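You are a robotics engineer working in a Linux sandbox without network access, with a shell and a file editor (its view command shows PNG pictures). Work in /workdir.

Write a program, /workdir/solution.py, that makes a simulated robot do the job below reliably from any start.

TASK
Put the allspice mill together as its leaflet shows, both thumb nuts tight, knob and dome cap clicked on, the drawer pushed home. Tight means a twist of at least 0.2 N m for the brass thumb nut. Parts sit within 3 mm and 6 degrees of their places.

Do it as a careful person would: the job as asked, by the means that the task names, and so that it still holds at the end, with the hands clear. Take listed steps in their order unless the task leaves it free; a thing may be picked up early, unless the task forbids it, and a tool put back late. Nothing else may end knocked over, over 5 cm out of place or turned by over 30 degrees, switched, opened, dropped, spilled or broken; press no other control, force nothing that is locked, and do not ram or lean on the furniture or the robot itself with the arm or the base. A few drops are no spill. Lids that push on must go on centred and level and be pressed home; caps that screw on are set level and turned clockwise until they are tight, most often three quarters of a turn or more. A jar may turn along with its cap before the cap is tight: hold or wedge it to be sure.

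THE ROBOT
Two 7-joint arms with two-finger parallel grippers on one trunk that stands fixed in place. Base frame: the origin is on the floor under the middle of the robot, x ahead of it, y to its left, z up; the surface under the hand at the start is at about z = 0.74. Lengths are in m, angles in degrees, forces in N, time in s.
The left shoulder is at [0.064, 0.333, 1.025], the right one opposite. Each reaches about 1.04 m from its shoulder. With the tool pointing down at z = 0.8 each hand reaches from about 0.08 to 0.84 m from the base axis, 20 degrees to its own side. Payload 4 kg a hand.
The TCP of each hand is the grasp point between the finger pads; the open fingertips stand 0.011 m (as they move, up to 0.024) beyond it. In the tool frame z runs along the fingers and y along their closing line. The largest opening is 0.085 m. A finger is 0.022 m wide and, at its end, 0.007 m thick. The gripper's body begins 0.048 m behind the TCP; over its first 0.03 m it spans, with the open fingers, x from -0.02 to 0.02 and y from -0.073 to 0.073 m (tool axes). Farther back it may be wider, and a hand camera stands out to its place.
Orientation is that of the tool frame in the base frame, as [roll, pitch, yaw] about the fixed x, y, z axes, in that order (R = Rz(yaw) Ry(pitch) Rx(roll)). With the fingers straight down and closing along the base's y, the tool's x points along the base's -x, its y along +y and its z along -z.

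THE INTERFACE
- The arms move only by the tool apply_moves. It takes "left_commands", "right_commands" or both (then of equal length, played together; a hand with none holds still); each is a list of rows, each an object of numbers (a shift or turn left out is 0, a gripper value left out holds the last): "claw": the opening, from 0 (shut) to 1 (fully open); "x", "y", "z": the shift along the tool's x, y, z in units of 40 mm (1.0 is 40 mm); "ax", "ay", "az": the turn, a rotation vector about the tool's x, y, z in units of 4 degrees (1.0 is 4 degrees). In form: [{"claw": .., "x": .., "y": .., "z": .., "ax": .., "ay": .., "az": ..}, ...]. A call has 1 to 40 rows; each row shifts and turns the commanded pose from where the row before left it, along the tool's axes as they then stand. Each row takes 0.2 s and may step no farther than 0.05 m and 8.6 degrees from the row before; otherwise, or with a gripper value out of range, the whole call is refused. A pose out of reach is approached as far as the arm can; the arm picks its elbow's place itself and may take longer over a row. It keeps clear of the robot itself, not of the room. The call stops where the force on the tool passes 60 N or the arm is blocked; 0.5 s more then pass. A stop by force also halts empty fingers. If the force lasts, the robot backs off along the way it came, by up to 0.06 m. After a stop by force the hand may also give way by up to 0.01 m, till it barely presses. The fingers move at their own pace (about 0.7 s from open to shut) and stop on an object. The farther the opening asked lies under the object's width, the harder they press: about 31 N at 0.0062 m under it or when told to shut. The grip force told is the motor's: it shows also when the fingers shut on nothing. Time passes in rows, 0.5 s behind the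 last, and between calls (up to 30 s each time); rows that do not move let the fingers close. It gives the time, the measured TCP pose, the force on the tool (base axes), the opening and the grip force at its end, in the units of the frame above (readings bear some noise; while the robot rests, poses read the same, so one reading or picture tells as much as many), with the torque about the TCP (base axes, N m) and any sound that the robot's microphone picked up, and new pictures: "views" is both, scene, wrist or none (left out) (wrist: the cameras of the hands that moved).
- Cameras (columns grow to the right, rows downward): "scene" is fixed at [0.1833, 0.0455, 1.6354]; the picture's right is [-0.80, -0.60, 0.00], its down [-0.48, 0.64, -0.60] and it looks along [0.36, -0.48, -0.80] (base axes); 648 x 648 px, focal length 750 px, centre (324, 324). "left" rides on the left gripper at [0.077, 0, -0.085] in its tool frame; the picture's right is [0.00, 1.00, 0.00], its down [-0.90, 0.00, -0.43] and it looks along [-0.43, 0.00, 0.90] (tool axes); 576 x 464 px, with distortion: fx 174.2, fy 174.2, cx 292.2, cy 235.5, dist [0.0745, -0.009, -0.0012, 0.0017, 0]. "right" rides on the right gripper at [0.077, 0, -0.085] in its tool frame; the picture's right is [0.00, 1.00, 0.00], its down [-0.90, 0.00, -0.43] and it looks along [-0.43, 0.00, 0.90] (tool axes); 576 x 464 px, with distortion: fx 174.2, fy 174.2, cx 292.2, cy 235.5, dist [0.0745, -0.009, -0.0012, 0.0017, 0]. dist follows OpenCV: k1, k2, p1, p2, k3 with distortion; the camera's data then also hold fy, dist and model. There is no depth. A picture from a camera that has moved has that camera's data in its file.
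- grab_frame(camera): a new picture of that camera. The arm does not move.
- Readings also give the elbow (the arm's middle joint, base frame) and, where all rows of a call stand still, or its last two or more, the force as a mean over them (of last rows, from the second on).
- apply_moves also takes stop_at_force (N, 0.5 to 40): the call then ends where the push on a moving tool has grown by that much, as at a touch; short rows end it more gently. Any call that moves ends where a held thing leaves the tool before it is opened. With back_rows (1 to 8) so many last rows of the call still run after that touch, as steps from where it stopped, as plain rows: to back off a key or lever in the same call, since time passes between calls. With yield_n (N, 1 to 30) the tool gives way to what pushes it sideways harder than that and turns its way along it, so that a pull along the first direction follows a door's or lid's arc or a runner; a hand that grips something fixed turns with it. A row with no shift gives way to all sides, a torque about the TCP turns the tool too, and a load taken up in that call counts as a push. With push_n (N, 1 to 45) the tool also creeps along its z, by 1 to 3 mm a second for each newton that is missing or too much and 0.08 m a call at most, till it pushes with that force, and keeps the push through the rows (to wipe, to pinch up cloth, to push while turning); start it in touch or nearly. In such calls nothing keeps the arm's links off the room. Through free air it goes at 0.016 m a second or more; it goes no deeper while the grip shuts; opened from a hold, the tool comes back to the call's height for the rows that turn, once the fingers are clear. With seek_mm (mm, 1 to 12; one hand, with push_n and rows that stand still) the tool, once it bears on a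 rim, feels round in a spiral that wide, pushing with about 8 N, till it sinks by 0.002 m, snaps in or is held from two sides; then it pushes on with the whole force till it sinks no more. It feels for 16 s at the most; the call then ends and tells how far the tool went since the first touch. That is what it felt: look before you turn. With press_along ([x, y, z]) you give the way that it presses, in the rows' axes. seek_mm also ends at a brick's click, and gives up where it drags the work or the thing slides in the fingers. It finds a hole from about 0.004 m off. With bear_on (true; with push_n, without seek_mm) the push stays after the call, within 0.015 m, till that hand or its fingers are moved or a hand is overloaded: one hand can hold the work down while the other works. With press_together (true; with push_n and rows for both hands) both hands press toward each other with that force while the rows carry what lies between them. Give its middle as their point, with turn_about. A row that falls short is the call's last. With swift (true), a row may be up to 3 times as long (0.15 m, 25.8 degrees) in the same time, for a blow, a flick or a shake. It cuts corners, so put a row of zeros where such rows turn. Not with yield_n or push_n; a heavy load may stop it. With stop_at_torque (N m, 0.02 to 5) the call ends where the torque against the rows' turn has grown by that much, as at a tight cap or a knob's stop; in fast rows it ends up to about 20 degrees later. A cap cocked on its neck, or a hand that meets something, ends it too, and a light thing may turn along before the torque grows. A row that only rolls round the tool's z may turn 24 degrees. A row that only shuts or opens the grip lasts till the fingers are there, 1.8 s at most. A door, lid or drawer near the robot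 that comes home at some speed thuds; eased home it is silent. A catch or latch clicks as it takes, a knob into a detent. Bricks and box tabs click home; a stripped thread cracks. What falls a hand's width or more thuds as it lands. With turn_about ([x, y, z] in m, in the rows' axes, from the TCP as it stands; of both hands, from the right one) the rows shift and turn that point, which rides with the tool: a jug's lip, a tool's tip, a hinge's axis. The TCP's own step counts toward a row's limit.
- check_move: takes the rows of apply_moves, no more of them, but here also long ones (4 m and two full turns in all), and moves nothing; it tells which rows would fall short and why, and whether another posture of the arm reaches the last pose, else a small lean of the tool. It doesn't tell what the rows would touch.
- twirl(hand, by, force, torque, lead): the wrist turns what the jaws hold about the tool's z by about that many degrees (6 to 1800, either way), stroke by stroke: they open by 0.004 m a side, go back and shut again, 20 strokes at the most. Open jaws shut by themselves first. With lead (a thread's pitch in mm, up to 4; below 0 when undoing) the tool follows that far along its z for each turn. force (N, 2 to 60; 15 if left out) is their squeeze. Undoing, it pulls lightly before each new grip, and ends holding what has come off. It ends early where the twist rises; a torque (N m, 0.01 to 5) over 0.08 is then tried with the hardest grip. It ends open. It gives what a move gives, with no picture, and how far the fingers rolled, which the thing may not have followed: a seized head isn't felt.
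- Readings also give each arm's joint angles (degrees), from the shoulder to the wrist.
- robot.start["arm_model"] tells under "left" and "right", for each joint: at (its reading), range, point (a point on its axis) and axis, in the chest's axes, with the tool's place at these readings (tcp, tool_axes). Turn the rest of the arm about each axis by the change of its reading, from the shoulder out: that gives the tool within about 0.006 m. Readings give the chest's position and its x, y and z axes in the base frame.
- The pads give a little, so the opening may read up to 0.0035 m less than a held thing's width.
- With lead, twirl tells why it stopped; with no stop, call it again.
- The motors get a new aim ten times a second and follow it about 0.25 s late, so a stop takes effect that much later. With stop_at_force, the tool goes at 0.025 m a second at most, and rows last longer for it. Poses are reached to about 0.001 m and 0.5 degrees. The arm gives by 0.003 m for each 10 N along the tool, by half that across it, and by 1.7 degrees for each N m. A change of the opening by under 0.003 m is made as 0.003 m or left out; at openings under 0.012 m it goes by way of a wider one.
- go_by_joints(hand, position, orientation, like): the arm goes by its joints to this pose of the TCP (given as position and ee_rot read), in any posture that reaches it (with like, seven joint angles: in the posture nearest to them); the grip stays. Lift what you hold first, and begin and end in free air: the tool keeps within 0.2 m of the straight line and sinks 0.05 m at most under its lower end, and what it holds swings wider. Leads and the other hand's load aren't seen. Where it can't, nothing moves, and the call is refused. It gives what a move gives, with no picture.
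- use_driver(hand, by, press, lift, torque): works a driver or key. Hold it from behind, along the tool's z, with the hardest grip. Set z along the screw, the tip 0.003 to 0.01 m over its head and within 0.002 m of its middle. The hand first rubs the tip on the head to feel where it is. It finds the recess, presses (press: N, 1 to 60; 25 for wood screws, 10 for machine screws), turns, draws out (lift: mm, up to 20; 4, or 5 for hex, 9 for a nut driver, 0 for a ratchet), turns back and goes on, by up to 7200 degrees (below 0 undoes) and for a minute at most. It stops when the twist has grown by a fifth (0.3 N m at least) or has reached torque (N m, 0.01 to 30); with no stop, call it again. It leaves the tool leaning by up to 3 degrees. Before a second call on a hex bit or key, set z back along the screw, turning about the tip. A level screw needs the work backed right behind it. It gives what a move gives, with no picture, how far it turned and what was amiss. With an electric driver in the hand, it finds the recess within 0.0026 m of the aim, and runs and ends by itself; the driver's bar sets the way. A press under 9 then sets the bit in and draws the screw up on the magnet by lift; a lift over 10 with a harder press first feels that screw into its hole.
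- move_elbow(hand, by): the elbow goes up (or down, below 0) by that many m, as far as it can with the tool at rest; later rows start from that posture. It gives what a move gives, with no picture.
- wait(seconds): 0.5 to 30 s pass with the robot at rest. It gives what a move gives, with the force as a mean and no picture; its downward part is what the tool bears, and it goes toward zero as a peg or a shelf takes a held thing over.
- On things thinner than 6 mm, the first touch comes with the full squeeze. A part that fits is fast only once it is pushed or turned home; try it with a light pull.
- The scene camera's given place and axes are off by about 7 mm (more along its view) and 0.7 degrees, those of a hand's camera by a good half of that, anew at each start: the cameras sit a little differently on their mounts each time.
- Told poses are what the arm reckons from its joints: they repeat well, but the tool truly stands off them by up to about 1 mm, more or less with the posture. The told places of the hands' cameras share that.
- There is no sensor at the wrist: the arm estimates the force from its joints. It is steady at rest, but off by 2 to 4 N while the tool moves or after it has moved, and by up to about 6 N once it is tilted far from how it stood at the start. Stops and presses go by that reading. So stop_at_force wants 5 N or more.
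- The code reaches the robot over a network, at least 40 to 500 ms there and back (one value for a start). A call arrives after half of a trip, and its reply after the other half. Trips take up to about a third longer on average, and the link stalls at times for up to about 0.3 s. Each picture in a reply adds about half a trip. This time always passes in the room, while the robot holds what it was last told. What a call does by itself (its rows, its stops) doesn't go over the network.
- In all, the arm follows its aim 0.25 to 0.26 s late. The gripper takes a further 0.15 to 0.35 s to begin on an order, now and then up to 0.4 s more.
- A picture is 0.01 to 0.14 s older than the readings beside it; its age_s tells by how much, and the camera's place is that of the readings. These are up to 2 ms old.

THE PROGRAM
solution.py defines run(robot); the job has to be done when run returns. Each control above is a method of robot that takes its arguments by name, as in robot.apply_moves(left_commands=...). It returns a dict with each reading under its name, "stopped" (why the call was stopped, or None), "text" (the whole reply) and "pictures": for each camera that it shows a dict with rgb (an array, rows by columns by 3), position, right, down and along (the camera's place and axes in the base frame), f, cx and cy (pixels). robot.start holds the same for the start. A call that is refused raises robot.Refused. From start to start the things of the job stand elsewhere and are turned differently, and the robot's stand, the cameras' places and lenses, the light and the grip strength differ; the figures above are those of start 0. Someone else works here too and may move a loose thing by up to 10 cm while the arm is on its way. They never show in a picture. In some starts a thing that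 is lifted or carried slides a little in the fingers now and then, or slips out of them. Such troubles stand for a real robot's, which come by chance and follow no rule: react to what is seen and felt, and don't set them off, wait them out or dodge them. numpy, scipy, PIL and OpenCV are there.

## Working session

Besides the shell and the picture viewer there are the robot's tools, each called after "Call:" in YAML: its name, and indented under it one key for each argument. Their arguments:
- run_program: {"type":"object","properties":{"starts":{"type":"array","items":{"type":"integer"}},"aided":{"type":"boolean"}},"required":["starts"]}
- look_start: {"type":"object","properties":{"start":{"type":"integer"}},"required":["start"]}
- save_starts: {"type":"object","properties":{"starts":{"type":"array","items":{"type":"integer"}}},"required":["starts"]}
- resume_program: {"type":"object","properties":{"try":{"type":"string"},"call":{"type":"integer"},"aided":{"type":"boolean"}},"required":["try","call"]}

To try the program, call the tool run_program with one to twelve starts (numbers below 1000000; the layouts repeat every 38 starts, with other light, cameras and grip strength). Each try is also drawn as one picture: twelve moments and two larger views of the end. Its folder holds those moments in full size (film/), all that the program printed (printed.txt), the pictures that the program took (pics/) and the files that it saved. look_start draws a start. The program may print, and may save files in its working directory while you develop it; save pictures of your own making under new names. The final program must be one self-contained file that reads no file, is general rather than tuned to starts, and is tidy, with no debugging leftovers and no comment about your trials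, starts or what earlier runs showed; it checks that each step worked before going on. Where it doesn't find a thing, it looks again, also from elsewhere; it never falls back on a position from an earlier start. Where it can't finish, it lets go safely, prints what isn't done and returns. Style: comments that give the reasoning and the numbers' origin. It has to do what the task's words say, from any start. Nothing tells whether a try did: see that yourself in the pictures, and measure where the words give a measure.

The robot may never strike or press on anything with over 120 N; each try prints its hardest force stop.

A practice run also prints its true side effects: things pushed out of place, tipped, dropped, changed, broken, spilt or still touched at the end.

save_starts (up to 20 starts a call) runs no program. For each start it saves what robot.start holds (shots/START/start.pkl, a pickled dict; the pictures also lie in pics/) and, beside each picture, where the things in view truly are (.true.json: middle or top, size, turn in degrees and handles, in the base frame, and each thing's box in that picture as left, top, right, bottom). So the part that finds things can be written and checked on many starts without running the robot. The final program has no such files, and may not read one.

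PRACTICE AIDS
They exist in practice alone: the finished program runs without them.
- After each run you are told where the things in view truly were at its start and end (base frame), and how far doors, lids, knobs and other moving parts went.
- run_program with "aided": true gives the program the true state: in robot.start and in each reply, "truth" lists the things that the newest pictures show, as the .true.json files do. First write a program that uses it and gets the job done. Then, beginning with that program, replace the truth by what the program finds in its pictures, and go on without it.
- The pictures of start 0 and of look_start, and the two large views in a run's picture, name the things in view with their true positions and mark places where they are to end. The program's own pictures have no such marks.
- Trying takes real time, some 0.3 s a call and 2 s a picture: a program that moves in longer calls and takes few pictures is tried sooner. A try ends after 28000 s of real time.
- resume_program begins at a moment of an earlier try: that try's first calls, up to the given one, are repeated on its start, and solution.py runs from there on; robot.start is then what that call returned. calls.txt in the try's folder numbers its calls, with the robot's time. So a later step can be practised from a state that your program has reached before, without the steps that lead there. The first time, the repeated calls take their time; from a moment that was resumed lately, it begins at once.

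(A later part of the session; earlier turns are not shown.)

Call:
run_program:
  starts: [4,5,7,45,43,69,51,64,47,67,56,68]
  aided: true

```text
start 4: the program ran to its end; ended at 714 s after 234 calls; force stops 0; side effects: none; picture: runs/026_start4/film.png
truly, at the start (base frame, m): walnut mill box middle [0.714, -0.393, 0.806], turned -91.0 degrees; ring burr middle [0.65, -0.62, 0.75], turned -22.0 degrees; burr spindle middle [0.759, -0.241, 0.804], turned -93.0 degrees; copper hopper middle [0.583, -0.174, 0.763], turned -83.0 degrees; iron bridge middle [0.706, -0.203, 0.767], turned -93.0 degrees; brass bush middle [0.601, -0.408, 0.75], turned 27.0 degrees; red grind ring middle [0.473, -0.437, 0.747], turned 20.0 degrees; steel crank middle [0.725, -0.581, 0.749], turned 117.0 degrees; catch drawer middle [0.555, -0.313, 0.76], turned -4.0 degrees; brass thumb nut middle [0.701, -0.7, 0.747], turned 100.0 degrees; brass thumb nut middle [0.6, -0.55, 0.747], turned 1.0 degrees; black dome cap middle [0.555, -0.702, 0.749], turned 136.0 degrees; walnut crank knob middle [0.528, -0.531, 0.754], turned 62.0 degrees; cork stopper middle [0.532, -0.037, 0.752], turned -90.0 degrees; cork stopper middle [0.532, -0.099, 0.752], turned -90.0 degrees; cork stopper middle [0.532, 0.025, 0.752], turned -90.0 degrees
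truly, at the end (base frame, m): walnut mill box middle [0.714, -0.393, 0.806], turned -91.0 degrees; ring burr middle [0.715, -0.393, 0.818], turned -90.0 degrees; burr spindle middle [0.715, -0.393, 0.856], turned -103.0 degrees; copper hopper middle [0.642, -0.258, 0.763], turned -69.0 degrees; iron bridge middle [0.707, -0.22, 0.767], turned -93.0 degrees; brass bush middle [0.602, -0.406, 0.75], turned 37.0 degrees; red grind ring middle [0.473, -0.437, 0.747], turned 20.0 degrees; steel crank middle [0.725, -0.581, 0.749], turned 117.0 degrees; catch drawer middle [0.555, -0.313, 0.76], turned -4.0 degrees; brass thumb nut middle [0.701, -0.7, 0.747], turned 100.0 degrees; brass thumb nut middle [0.6, -0.55, 0.747], turned 1.0 degrees; black dome cap middle [0.555, -0.702, 0.749], turned 136.0 degrees; walnut crank knob middle [0.569, -0.517, 0.754], turned 84.0 degrees; spindle stand middle [0.732, -0.205, 0.751], turned -94.0 degrees; mill leaflet middle [0.91, -0.379, 0.873], turned -91.0 degrees; cork stopper middle [0.532, -0.099, 0.752], turned -90.0 degrees
ok spindle; ok hopper; ok bridge; ok knob; ok bush;

start 5: the program ran to its end; ended at 841 s after 281 calls; force stops 0; side effects: none; picture: runs/026_start5/film.png
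truly, at the start (base frame, m): walnut mill box middle [0.696, -0.347, 0.806], turned -91.0 degrees; ring burr middle [0.569, -0.513, 0.75], turned 89.0 degrees; burr spindle middle [0.757, -0.203, 0.804], turned -85.0 degrees; copper hopper middle [0.56, -0.161, 0.763], turned -57.0 degrees; iron bridge middle [0.699, -0.173, 0.767], turned -85.0 degrees; brass bush middle [0.814, -0.048, 0.75], turned 54.0 degrees; red grind ring middle [0.617, -0.661, 0.747], turned 118.0 degrees; steel crank middle [0.568, -0.393, 0.749], turned -56.0 degrees; catch drawer middle [0.415, -0.373, 0.76], turned 17.0 degrees; brass thumb nut middle [0.381, -0.515, 0.747], turned -109.0 degrees; brass thumb nut middle [0.735, -0.646, 0.747], turned 177.0 degrees; black dome cap middle [0.542, -0.313, 0.749], turned -168.0 degrees; walnut crank knob middle [0.737, -0.508, 0.754], turned -61.0 degrees; cork stopper middle [0.532, -0.049, 0.752], turned -90.0 degrees; cork stopper middle [0.532, 0.013, 0.752], turned -90.0 degrees; cork stopper middle [0.532, 0.075, 0.752], turned -90.0 degrees
truly, at the end (base frame, m): walnut mill box middle [0.696, -0.347, 0.806], turned -91.0 degrees; ring burr middle [0.592, -0.479, 0.75], turned 86.0 degrees; burr spindle middle [0.757, -0.203, 0.804], turned -85.0 degrees; copper hopper middle [0.56, -0.161, 0.763], turned -57.0 degrees; iron bridge middle [0.699, -0.173, 0.767], turned -85.0 degrees; brass bush middle [0.814, -0.048, 0.75], turned 54.0 degrees; red grind ring middle [0.617, -0.661, 0.747], turned 118.0 degrees; steel crank middle [0.574, -0.387, 0.749], turned -42.0 degrees; catch drawer middle [0.408, -0.348, 0.76], turned 88.0 degrees; brass thumb nut middle [0.381, -0.515, 0.747], turned -109.0 degrees; brass thumb nut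 middle [0.737, -0.645, 0.747], turned 174.0 degrees; black dome cap middle [0.542, -0.311, 0.749], turned -171.0 degrees; walnut crank knob middle [0.737, -0.508, 0.754], turned -61.0 degrees; spindle stand middle [0.726, -0.171, 0.751], turned -85.0 degrees; cork stopper middle [0.532, -0.049, 0.752], turned -90.0 degrees; rack upright middle [0.677, -0.013, 0.782], turned -90.0 degrees
ok crank; ok drawer; ok nut; ok burr; ok cap;

start 7: the program ran to its end; ended at 948 s after 292 calls; force stops 0; side effects: none; picture: runs/026_start7/film.png
truly, at the start (base frame, m): walnut mill box middle [0.66, -0.439, 0.806], turned -85.0 degrees; ring burr middle [0.467, -0.686, 0.75], turned 82.0 degrees; burr spindle middle [0.635, -0.234, 0.804], turned -84.0 degrees; copper hopper middle [0.486, -0.257, 0.763], turned 45.0 degrees; iron bridge middle [0.577, -0.205, 0.767], turned -84.0 degrees; brass bush middle [0.692, -0.14, 0.75], turned 36.0 degrees; red grind ring middle [0.33, -0.455, 0.747], turned -107.0 degrees; steel crank middle [0.463, -0.609, 0.749], turned 164.0 degrees; catch drawer middle [0.494, -0.397, 0.76], turned -145.0 degrees; brass thumb nut middle [0.594, -0.559, 0.747], turned -86.0 degrees; brass thumb nut middle [0.654, -0.725, 0.747], turned 116.0 degrees; black dome cap middle [0.618, -0.664, 0.749], turned -180.0 degrees; walnut crank knob middle [0.402, -0.324, 0.754], turned -161.0 degrees; cork stopper middle [0.482, -0.099, 0.752], turned -90.0 degrees; cork stopper middle [0.482, -0.037, 0.752], turned -90.0 degrees; price sign middle [0.56, -0.035, 0.763], turned -90.0 degrees
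truly, at the end (base frame, m): walnut mill box middle [0.659, -0.439, 0.806], turned -84.0 degrees; ring burr middle [0.659, -0.438, 0.818], turned 99.0 degrees; burr spindle middle [0.659, -0.438, 0.856], turned 3.0 degrees; copper hopper middle [0.486, -0.257, 0.763], turned 45.0 degrees; iron bridge middle [0.577, -0.205, 0.767], turned -84.0 degrees; brass bush middle [0.692, -0.14, 0.75], turned 36.0 degrees; red grind ring middle [0.33, -0.455, 0.747], turned -107.0 degrees; steel crank middle [0.497, -0.583, 0.749], turned 180.0 degrees; catch drawer middle [0.506, -0.417, 0.76], turned -125.0 degrees; brass thumb nut middle [0.591, -0.606, 0.747], turned -86.0 degrees; brass thumb nut middle [0.654, -0.725, 0.747], turned 116.0 degrees; black dome cap middle [0.539, -0.672, 0.749], turned -111.0 degrees; walnut crank knob middle [0.402, -0.324, 0.754], turned -161.0 degrees; spindle stand middle [0.604, -0.202, 0.751], turned -84.0 degrees; cork stopper middle [0.482, -0.099, 0.752], turned -90.0 degrees; lemongrass stalk middle [0.497, 0.349, 0.787], turned -90.0 degrees
ok spindle; ok nut; ok crank; ok cap; ok drawer;

start 45: the program ran to its end; ended at 1104 s after 440 calls; force stops 0; side effects: none; picture: runs/026_start45/film.png
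truly, at the start (base frame, m): walnut mill box middle [0.66, -0.439, 0.806], turned -85.0 degrees; ring burr middle [0.467, -0.686, 0.75], turned 82.0 degrees; burr spindle middle [0.635, -0.234, 0.804], turned -84.0 degrees; copper hopper middle [0.486, -0.257, 0.763], turned 45.0 degrees; iron bridge middle [0.577, -0.205, 0.767], turned -84.0 degrees; brass bush middle [0.692, -0.14, 0.75], turned 36.0 degrees; red grind ring middle [0.33, -0.455, 0.747], turned -107.0 degrees; steel crank middle [0.463, -0.609, 0.749], turned 164.0 degrees; catch drawer middle [0.494, -0.397, 0.76], turned -145.0 degrees; brass thumb nut middle [0.594, -0.559, 0.747], turned -86.0 degrees; brass thumb nut middle [0.654, -0.725, 0.747], turned 116.0 degrees; black dome cap middle [0.618, -0.664, 0.749], turned -180.0 degrees; walnut crank knob middle [0.402, -0.324, 0.754], turned -161.0 degrees; cork stopper middle [0.482, -0.037, 0.752], turned -90.0 degrees; cork stopper middle [0.482, -0.099, 0.752], turned -90.0 degrees; cork stopper middle [0.482, 0.025, 0.752], turned -90.0 degrees
truly, at the end (base frame, m): walnut mill box middle [0.66, -0.439, 0.806], turned -85.0 degrees; ring burr middle [0.66, -0.439, 0.818], turned 96.0 degrees; burr spindle middle [0.659, -0.439, 0.856], turned -86.0 degrees; copper hopper middle [0.659, -0.439, 0.831], turned 50.0 degrees; iron bridge middle [0.659, -0.438, 0.858], turned -85.0 degrees; brass bush middle [0.659, -0.439, 0.864], turned 123.0 degrees; red grind ring middle [0.66, -0.439, 0.881], turned -105.0 degrees; steel crank middle [0.663, -0.475, 0.898], turned -84.0 degrees; catch drawer middle [0.63, -0.441, 0.772], turned -85.0 degrees; brass thumb nut middle [0.664, -0.491, 0.869], turned -156.0 degrees; brass thumb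 nut middle [0.655, -0.387, 0.869], turned 90.0 degrees; black dome cap middle [0.66, -0.44, 0.913], turned -160.0 degrees; walnut crank knob middle [0.667, -0.512, 0.906], turned -154.0 degrees; lemongrass stalk middle [0.497, 0.349, 0.787], turned -90.0 degrees; spindle stand middle [0.604, -0.202, 0.751], turned -84.0 degrees; cork stopper middle [0.482, -0.099, 0.752], turned -90.0 degrees
DONE 1100.8

start 43: the program ran to its end; ended at 730 s after 303 calls; force stops 0; side effects: none; picture: runs/026_start43/film.png
truly, at the start (base frame, m): walnut mill box middle [0.696, -0.347, 0.806], turned -91.0 degrees; ring burr middle [0.569, -0.513, 0.75], turned 89.0 degrees; burr spindle middle [0.757, -0.203, 0.804], turned -85.0 degrees; copper hopper middle [0.56, -0.161, 0.763], turned -57.0 degrees; iron bridge middle [0.699, -0.173, 0.767], turned -85.0 degrees; brass bush middle [0.814, -0.048, 0.75], turned 54.0 degrees; red grind ring middle [0.617, -0.661, 0.747], turned 118.0 degrees; steel crank middle [0.568, -0.393, 0.749], turned -56.0 degrees; catch drawer middle [0.415, -0.373, 0.76], turned 17.0 degrees; brass thumb nut middle [0.381, -0.515, 0.747], turned -109.0 degrees; brass thumb nut middle [0.735, -0.646, 0.747], turned 177.0 degrees; black dome cap middle [0.542, -0.313, 0.749], turned -168.0 degrees; walnut crank knob middle [0.737, -0.508, 0.754], turned -61.0 degrees; cork stopper middle [0.532, -0.049, 0.752], turned -90.0 degrees; cork stopper middle [0.532, 0.013, 0.752], turned -90.0 degrees; price sign middle [0.61, 0.015, 0.763], turned -90.0 degrees
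truly, at the end (base frame, m): walnut mill box middle [0.696, -0.347, 0.806], turned -91.0 degrees; ring burr middle [0.696, -0.347, 0.818], turned 89.0 degrees; burr spindle middle [0.696, -0.347, 0.856], turned -90.0 degrees; copper hopper middle [0.696, -0.347, 0.831], turned -58.0 degrees; iron bridge middle [0.697, -0.346, 0.858], turned -91.0 degrees; brass bush middle [0.696, -0.347, 0.864], turned -8.0 degrees; red grind ring middle [0.696, -0.347, 0.881], turned 147.0 degrees; steel crank middle [0.697, -0.383, 0.898], turned -89.0 degrees; catch drawer middle [0.666, -0.347, 0.772], turned -91.0 degrees; brass thumb nut middle [0.697, -0.295, 0.869], turned -128.0 degrees; brass thumb nut middle [0.695, -0.399, 0.869], turned 130.0 degrees; black dome cap middle [0.696, -0.348, 0.913], turned -168.0 degrees; walnut crank knob middle [0.697, -0.42, 0.906], turned -59.0 degrees; lemongrass stalk middle [0.547, 0.399, 0.787], turned -90.0 degrees; top rail middle [0.547, 0.225, 0.746], turned -88.0 degrees; cork stopper middle [0.532, -0.049, 0.752], turned -90.0 degrees
DONE 726.6

start 69: the program ran to its end; ended at 851 s after 330 calls; force stops 0; side effects: none; picture: runs/026_start69/film.png
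truly, at the start (base frame, m): walnut mill box middle [0.749, -0.691, 0.806], turned 19.0 degrees; ring burr middle [0.452, -0.233, 0.75], turned 140.0 degrees; burr spindle middle [0.672, -0.273, 0.804], turned -94.0 degrees; copper hopper middle [0.448, -0.146, 0.763], turned -31.0 degrees; iron bridge middle [0.62, -0.234, 0.767], turned -94.0 degrees; brass bush middle [0.654, -0.084, 0.75], turned -122.0 degrees; red grind ring middle [0.605, -0.485, 0.747], turned -150.0 degrees; steel crank middle [0.517, -0.567, 0.749], turned 149.0 degrees; catch drawer middle [0.646, -0.401, 0.76], turned -95.0 degrees; brass thumb nut middle [0.554, -0.404, 0.747], turned -87.0 degrees; brass thumb nut middle [0.677, -0.564, 0.747], turned 94.0 degrees; black dome cap middle [0.557, -0.218, 0.749], turned -84.0 degrees; walnut crank knob middle [0.509, -0.461, 0.754], turned -79.0 degrees; cork stopper middle [0.482, -0.049, 0.752], turned -90.0 degrees; cork stopper middle [0.482, 0.013, 0.752], turned -90.0 degrees; cork stopper middle [0.482, 0.075, 0.752], turned -90.0 degrees
truly, at the end (base frame, m): walnut mill box middle [0.549, -0.704, 0.806], turned 0.0 degrees; ring burr middle [0.549, -0.704, 0.818], turned 179.0 degrees; copper hopper middle [0.549, -0.705, 0.831], turned 14.0 degrees; iron bridge middle [0.548, -0.704, 0.858], turned 0.0 degrees; brass bush middle [0.549, -0.704, 0.864], turned -105.0 degrees; red grind ring middle [0.549, -0.704, 0.881], turned -141.0 degrees; steel crank middle [0.585, -0.704, 0.898], turned 0.0 degrees; catch drawer middle [0.549, -0.734, 0.772], turned 0.0 degrees; brass thumb nut middle [0.497, -0.704, 0.869], turned -119.0 degrees; brass thumb nut middle [0.601, -0.704, 0.869], turned 65.0 degrees; black dome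 cap middle [0.55, -0.704, 0.913], turned -84.0 degrees; walnut crank knob middle [0.622, -0.704, 0.906], turned -94.0 degrees; lemongrass stalk middle [0.497, 0.399, 0.787], turned -90.0 degrees; spindle stand middle [0.647, -0.236, 0.751], turned -94.0 degrees; top rail middle [0.497, 0.225, 0.746], turned -88.0 degrees; cork stopper middle [0.482, -0.049, 0.752], turned -90.0 degrees
DONE 846.8

start 51: the program ran to its end; ended at 831 s after 335 calls; force stops 0; side effects: none; picture: runs/026_start51/film.png
truly, at the start (base frame, m): walnut mill box middle [0.648, -0.356, 0.806], turned -90.0 degrees; ring burr middle [0.414, -0.429, 0.75], turned 85.0 degrees; burr spindle middle [0.715, -0.225, 0.804], turned -91.0 degrees; copper hopper middle [0.521, -0.392, 0.763], turned 178.0 degrees; iron bridge middle [0.66, -0.189, 0.767], turned -91.0 degrees; brass bush middle [0.775, -0.092, 0.75], turned 130.0 degrees; red grind ring middle [0.691, -0.559, 0.747], turned -177.0 degrees; steel crank middle [0.698, -0.659, 0.749], turned -85.0 degrees; catch drawer middle [0.393, -0.34, 0.76], turned -114.0 degrees; brass thumb nut middle [0.433, -0.246, 0.747], turned -125.0 degrees; brass thumb nut middle [0.504, -0.552, 0.747], turned -45.0 degrees; black dome cap middle [0.394, -0.593, 0.749], turned 173.0 degrees; walnut crank knob middle [0.531, -0.271, 0.754], turned 167.0 degrees; rack upright middle [0.627, -0.013, 0.782], turned -90.0 degrees; header sign middle [0.701, 0.015, 0.83], turned -90.0 degrees; cork stopper middle [0.482, -0.049, 0.752], turned -90.0 degrees
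truly, at the end (base frame, m): walnut mill box middle [0.648, -0.356, 0.806], turned -90.0 degrees; ring burr middle [0.648, -0.356, 0.818], turned 90.0 degrees; burr spindle middle [0.648, -0.356, 0.856], turned -89.0 degrees; copper hopper middle [0.648, -0.356, 0.831], turned 178.0 degrees; iron bridge middle [0.648, -0.355, 0.858], turned -90.0 degrees; brass bush middle [0.648, -0.356, 0.864], turned 134.0 degrees; red grind ring middle [0.648, -0.356, 0.881], turned -172.0 degrees; steel crank middle [0.649, -0.392, 0.898], turned -90.0 degrees; catch drawer middle [0.618, -0.355, 0.772], turned -90.0 degrees; brass thumb nut middle [0.649, -0.304, 0.869], turned -155.0 degrees; brass thumb nut middle [0.648, -0.408, 0.869], turned -73.0 degrees; black dome cap middle [0.648, -0.357, 0.913], turned -173.0 degrees; walnut crank knob middle [0.649, -0.429, 0.906], turned 161.0 degrees; lemongrass stalk middle [0.497, 0.399, 0.787], turned -90.0 degrees; top rail middle [0.497, 0.225, 0.746], turned -88.0 degrees; spindle stand middle [0.687, -0.19, 0.751], turned -91.0 degrees
DONE 828.4

start 64: the program ran to its end; ended at 823 s after 336 calls; force stops 0; side effects: none; picture: runs/026_start64/film.png
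truly, at the start (base frame, m): walnut mill box middle [0.647, -0.385, 0.806], turned -87.0 degrees; ring burr middle [0.511, -0.626, 0.75], turned -37.0 degrees; burr spindle middle [0.661, -0.226, 0.804], turned -87.0 degrees; copper hopper middle [0.478, -0.11, 0.763], turned 175.0 degrees; iron bridge middle [0.604, -0.194, 0.767], turned -87.0 degrees; brass bush middle [0.802, -0.05, 0.75], turned -100.0 degrees; red grind ring middle [0.577, -0.716, 0.747], turned 2.0 degrees; steel crank middle [0.509, -0.368, 0.749], turned -130.0 degrees; catch drawer middle [0.47, -0.225, 0.76], turned 63.0 degrees; brass thumb nut middle [0.382, -0.526, 0.747], turned -80.0 degrees; brass thumb nut middle [0.387, -0.399, 0.747], turned -12.0 degrees; black dome cap middle [0.436, -0.372, 0.749], turned -87.0 degrees; walnut crank knob middle [0.642, -0.599, 0.754], turned 82.0 degrees; header sign middle [0.701, 0.015, 0.83], turned -90.0 degrees; rack upright middle [0.627, -0.013, 0.782], turned -90.0 degrees; rack upright middle [0.627, 0.043, 0.782], turned -90.0 degrees
truly, at the end (base frame, m): walnut mill box middle [0.647, -0.385, 0.806], turned -87.0 degrees; ring burr middle [0.646, -0.386, 0.818], turned -87.0 degrees; burr spindle middle [0.647, -0.386, 0.856], turned -88.0 degrees; copper hopper middle [0.647, -0.386, 0.831], turned 178.0 degrees; iron bridge middle [0.647, -0.385, 0.858], turned -87.0 degrees; brass bush middle [0.647, -0.386, 0.864], turned -132.0 degrees; red grind ring middle [0.647, -0.386, 0.881], turned 16.0 degrees; steel crank middle [0.649, -0.422, 0.898], turned -86.0 degrees; catch drawer middle [0.617, -0.387, 0.772], turned -87.0 degrees; brass thumb nut middle [0.644, -0.333, 0.869], turned -83.0 degrees; brass thumb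 nut middle [0.65, -0.437, 0.869], turned -33.0 degrees; black dome cap middle [0.647, -0.387, 0.913], turned -86.0 degrees; walnut crank knob middle [0.652, -0.459, 0.906], turned -96.0 degrees; lemongrass stalk middle [0.497, 0.399, 0.787], turned -90.0 degrees; spindle stand middle [0.631, -0.192, 0.751], turned -87.0 degrees; top rail middle [0.497, 0.225, 0.746], turned -88.0 degrees
DONE 820.1

start 47: the program ran to its end; ended at 819 s after 345 calls; force stops 0; side effects: none; picture: runs/026_start47/film.png
truly, at the start (base frame, m): walnut mill box middle [0.685, -0.284, 0.806], turned -89.0 degrees; ring burr middle [0.426, -0.276, 0.75], turned -176.0 degrees; burr spindle middle [0.765, -0.15, 0.804], turned -90.0 degrees; copper hopper middle [0.528, -0.25, 0.763], turned 39.0 degrees; iron bridge middle [0.71, -0.115, 0.767], turned -90.0 degrees; brass bush middle [0.866, -0.011, 0.75], turned -54.0 degrees; red grind ring middle [0.648, -0.611, 0.747], turned -174.0 degrees; steel crank middle [0.487, -0.401, 0.749], turned -137.0 degrees; catch drawer middle [0.599, -0.134, 0.76], turned -20.0 degrees; brass thumb nut middle [0.569, -0.538, 0.747], turned -32.0 degrees; brass thumb nut middle [0.626, -0.394, 0.747], turned -144.0 degrees; black dome cap middle [0.605, -0.49, 0.749], turned 160.0 degrees; walnut crank knob middle [0.76, -0.526, 0.754], turned 91.0 degrees; cork stopper middle [0.532, 0.001, 0.752], turned -90.0 degrees; cork stopper middle [0.532, 0.063, 0.752], turned -90.0 degrees; price sign middle [0.61, 0.065, 0.763], turned -90.0 degrees
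truly, at the end (base frame, m): walnut mill box middle [0.685, -0.284, 0.806], turned -89.0 degrees; ring burr middle [0.685, -0.284, 0.818], turned -91.0 degrees; burr spindle middle [0.685, -0.285, 0.856], turned -89.0 degrees; copper hopper middle [0.685, -0.285, 0.831], turned 40.0 degrees; iron bridge middle [0.685, -0.284, 0.858], turned -89.0 degrees; brass bush middle [0.685, -0.285, 0.864], turned -74.0 degrees; red grind ring middle [0.685, -0.285, 0.881], turned 179.0 degrees; steel crank middle [0.686, -0.322, 0.898], turned -90.0 degrees; catch drawer middle [0.655, -0.286, 0.772], turned -89.0 degrees; brass thumb nut middle [0.684, -0.232, 0.869], turned -51.0 degrees; brass thumb nut middle [0.686, -0.336, 0.869], turned -180.0 degrees; black dome cap middle [0.685, -0.286, 0.913], turned 176.0 degrees; walnut crank knob middle [0.686, -0.359, 0.906], turned 92.0 degrees; lemongrass stalk middle [0.547, 0.449, 0.787], turned -90.0 degrees; top rail middle [0.547, 0.275, 0.746], turned -88.0 degrees; cork stopper middle [0.532, 0.125, 0.752], turned -90.0 degrees
DONE 815.0

start 67: the program ran to its end; ended at 721 s after 302 calls; force stops 0; side effects: none; picture: runs/026_start67/film.png
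truly, at the start (base frame, m): walnut mill box middle [0.682, -0.431, 0.806], turned -104.0 degrees; ring burr middle [0.55, -0.475, 0.75], turned -12.0 degrees; burr spindle middle [0.765, -0.25, 0.804], turned -90.0 degrees; copper hopper middle [0.494, -0.201, 0.763], turned 83.0 degrees; iron bridge middle [0.71, -0.215, 0.767], turned -90.0 degrees; brass bush middle [0.83, -0.105, 0.75], turned 32.0 degrees; red grind ring middle [0.673, -0.703, 0.747], turned 126.0 degrees; steel crank middle [0.517, -0.612, 0.749], turned 61.0 degrees; catch drawer middle [0.597, -0.191, 0.76], turned -8.0 degrees; brass thumb nut middle [0.662, -0.545, 0.747], turned -87.0 degrees; brass thumb nut middle [0.478, -0.483, 0.747], turned 138.0 degrees; black dome cap middle [0.473, -0.432, 0.749], turned -169.0 degrees; walnut crank knob middle [0.503, -0.285, 0.754], turned 142.0 degrees; price sign middle [0.61, -0.035, 0.763], turned -90.0 degrees; cork stopper middle [0.532, -0.037, 0.752], turned -90.0 degrees; cork stopper middle [0.532, -0.099, 0.752], turned -90.0 degrees
truly, at the end (base frame, m): walnut mill box middle [0.682, -0.431, 0.806], turned -104.0 degrees; ring burr middle [0.682, -0.431, 0.818], turned 77.0 degrees; burr spindle middle [0.683, -0.431, 0.856], turned -104.0 degrees; copper hopper middle [0.681, -0.43, 0.831], turned 84.0 degrees; iron bridge middle [0.682, -0.431, 0.858], turned -104.0 degrees; brass bush middle [0.682, -0.431, 0.864], turned -30.0 degrees; red grind ring middle [0.682, -0.431, 0.881], turned 125.0 degrees; steel crank middle [0.674, -0.467, 0.898], turned -104.0 degrees; catch drawer middle [0.653, -0.423, 0.772], turned -104.0 degrees; brass thumb nut middle [0.67, -0.481, 0.869], turned -119.0 degrees; brass thumb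 nut middle [0.695, -0.38, 0.869], turned 109.0 degrees; black dome cap middle [0.682, -0.432, 0.913], turned -167.0 degrees; walnut crank knob middle [0.665, -0.502, 0.906], turned 147.0 degrees; lemongrass stalk middle [0.547, 0.349, 0.787], turned -90.0 degrees; cork stopper middle [0.532, -0.099, 0.752], turned -90.0 degrees; cork stopper middle [0.532, -0.037, 0.752], turned -90.0 degrees
DONE 718.5

start 56: the program ran to its end; ended at 831 s after 334 calls; force stops 0; side effects: none; picture: runs/026_start56/film.png
truly, at the start (base frame, m): walnut mill box middle [0.624, -0.414, 0.806], turned 122.0 degrees; ring burr middle [0.398, -0.447, 0.75], turned -136.0 degrees; burr spindle middle [0.715, -0.25, 0.804], turned -90.0 degrees; copper hopper middle [0.789, -0.1, 0.763], turned 20.0 degrees; iron bridge middle [0.66, -0.215, 0.767], turned -90.0 degrees; brass bush middle [0.607, -0.139, 0.75], turned -175.0 degrees; red grind ring middle [0.616, -0.55, 0.747], turned -53.0 degrees; steel crank middle [0.495, -0.757, 0.749], turned -169.0 degrees; catch drawer middle [0.452, -0.306, 0.76], turned 124.0 degrees; brass thumb nut middle [0.677, -0.658, 0.747], turned -79.0 degrees; brass thumb nut middle [0.762, -0.715, 0.747], turned -74.0 degrees; black dome cap middle [0.67, -0.56, 0.749], turned -109.0 degrees; walnut crank knob middle [0.463, -0.486, 0.754], turned -26.0 degrees; header sign middle [0.701, -0.035, 0.83], turned -90.0 degrees; rack upright middle [0.627, -0.063, 0.782], turned -90.0 degrees; rack upright middle [0.627, -0.007, 0.782], turned -90.0 degrees
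truly, at the end (base frame, m): walnut mill box middle [0.579, -0.447, 0.806], turned 122.0 degrees; ring burr middle [0.579, -0.447, 0.818], turned -58.0 degrees; burr spindle middle [0.578, -0.447, 0.856], turned -148.0 degrees; copper hopper middle [0.579, -0.447, 0.831], turned 38.0 degrees; iron bridge middle [0.579, -0.448, 0.858], turned -58.0 degrees; brass bush middle [0.578, -0.447, 0.864], turned 155.0 degrees; red grind ring middle [0.578, -0.447, 0.881], turned -45.0 degrees; steel crank middle [0.559, -0.416, 0.898], turned 122.0 degrees; catch drawer middle [0.604, -0.431, 0.772], turned 122.0 degrees; brass thumb nut middle [0.551, -0.403, 0.869], turned -76.0 degrees; brass thumb nut middle [0.606, -0.491, 0.869], turned -102.0 degrees; black dome cap middle [0.578, -0.446, 0.913], turned -103.0 degrees; walnut crank knob middle [0.54, -0.385, 0.906], turned -22.0 degrees; lemongrass stalk middle [0.497, 0.349, 0.787], turned -90.0 degrees; cork stopper middle [0.482, -0.099, 0.752], turned -90.0 degrees; spindle stand middle [0.687, -0.215, 0.751], turned -90.0 degrees
DONE 827.5

start 68: the program ran to its end; ended at 1006 s after 381 calls; force stops 0; side effects: none; picture: runs/026_start68/film.png
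truly, at the start (base frame, m): walnut mill box middle [0.623, -0.423, 0.806], turned 159.0 degrees; ring burr middle [0.728, -0.584, 0.75], turned -138.0 degrees; burr spindle middle [0.765, -0.234, 0.804], turned -89.0 degrees; copper hopper middle [0.46, -0.309, 0.763], turned 94.0 degrees; iron bridge middle [0.709, -0.199, 0.767], turned -89.0 degrees; brass bush middle [0.84, -0.11, 0.75], turned -162.0 degrees; red grind ring middle [0.753, -0.35, 0.747], turned -169.0 degrees; steel crank middle [0.377, -0.549, 0.749], turned -160.0 degrees; catch drawer middle [0.579, -0.256, 0.76], turned -97.0 degrees; brass thumb nut middle [0.62, -0.637, 0.747], turned -13.0 degrees; brass thumb nut middle [0.505, -0.559, 0.747], turned -136.0 degrees; black dome cap middle [0.633, -0.579, 0.749], turned -70.0 degrees; walnut crank knob middle [0.463, -0.467, 0.754], turned 105.0 degrees; cork stopper middle [0.532, -0.099, 0.752], turned -90.0 degrees; cork stopper middle [0.532, -0.037, 0.752], turned -90.0 degrees; price sign middle [0.61, -0.035, 0.763], turned -90.0 degrees
truly, at the end (base frame, m): walnut mill box middle [0.589, -0.446, 0.806], turned 159.0 degrees; ring burr middle [0.589, -0.447, 0.818], turned 160.0 degrees; burr spindle middle [0.589, -0.447, 0.856], turned -111.0 degrees; copper hopper middle [0.589, -0.447, 0.831], turned 154.0 degrees; iron bridge middle [0.59, -0.447, 0.858], turned -22.0 degrees; brass bush middle [0.589, -0.447, 0.864], turned -106.0 degrees; red grind ring middle [0.589, -0.447, 0.881], turned -172.0 degrees; steel crank middle [0.555, -0.434, 0.898], turned 159.0 degrees; catch drawer middle [0.6, -0.418, 0.772], turned 159.0 degrees; brass thumb nut middle [0.638, -0.465, 0.869], turned 26.0 degrees; brass thumb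 nut middle [0.541, -0.427, 0.869], turned -99.0 degrees; black dome cap middle [0.588, -0.446, 0.913], turned -61.0 degrees; walnut crank knob middle [0.52, -0.421, 0.906], turned 112.0 degrees; lemongrass stalk middle [0.547, 0.349, 0.787], turned -90.0 degrees; cork stopper middle [0.532, -0.099, 0.752], turned -90.0 degrees; top rail middle [0.547, 0.175, 0.746], turned -88.0 degrees
DONE 1002.4
```

```bash
cd /workdir && wc -l src/*.py && cat src/z_run.py && cat tools/build.py && ls
```

```text
   181 src/a_geometry.py
    44 src/b_parts.py
   153 src/c_camera.py
   137 src/d_fit.py
   107 src/e_search.py
   192 src/f_hand.py
   213 src/g_recognise.py
   115 src/h_grips.py
   234 src/i_bench.py
   221 src/j_handling.py
   472 src/k_job.py
    15 src/z_run.py
  2084 total


def run(robot):
    job = Job(robot)
    try:
        job.prepare()
        job.assemble()
        print('The mill is put together.')
    except Exception as trouble:  # whatever it is, what is held has to be set down
        left = ', '.join(step.name for step in STEPS[len(job.placed):]) or 'none'
        print(f'The mill is not finished: {trouble}. Parts that are not set in: {left}.')
    try:
        job.withdraw()
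    except Trouble as trouble:
        print(f"The hand couldn't be taken away: {trouble}.")
import glob,sys
def source(extra=()):
    return ''.join(open(f).read() for f in sorted(glob.glob('/workdir/src/[a-y]_*.py'))+list(extra))
if __name__=='__main__':
    open('/workdir/mill.py','w').write(source())
    if len(sys.argv)>1: open('/workdir/solution.py','w').write(source(sys.argv[1:]))
log.txt
mill.py
pics
runs
shots
solution.py
src
start0
tmp
tools
```

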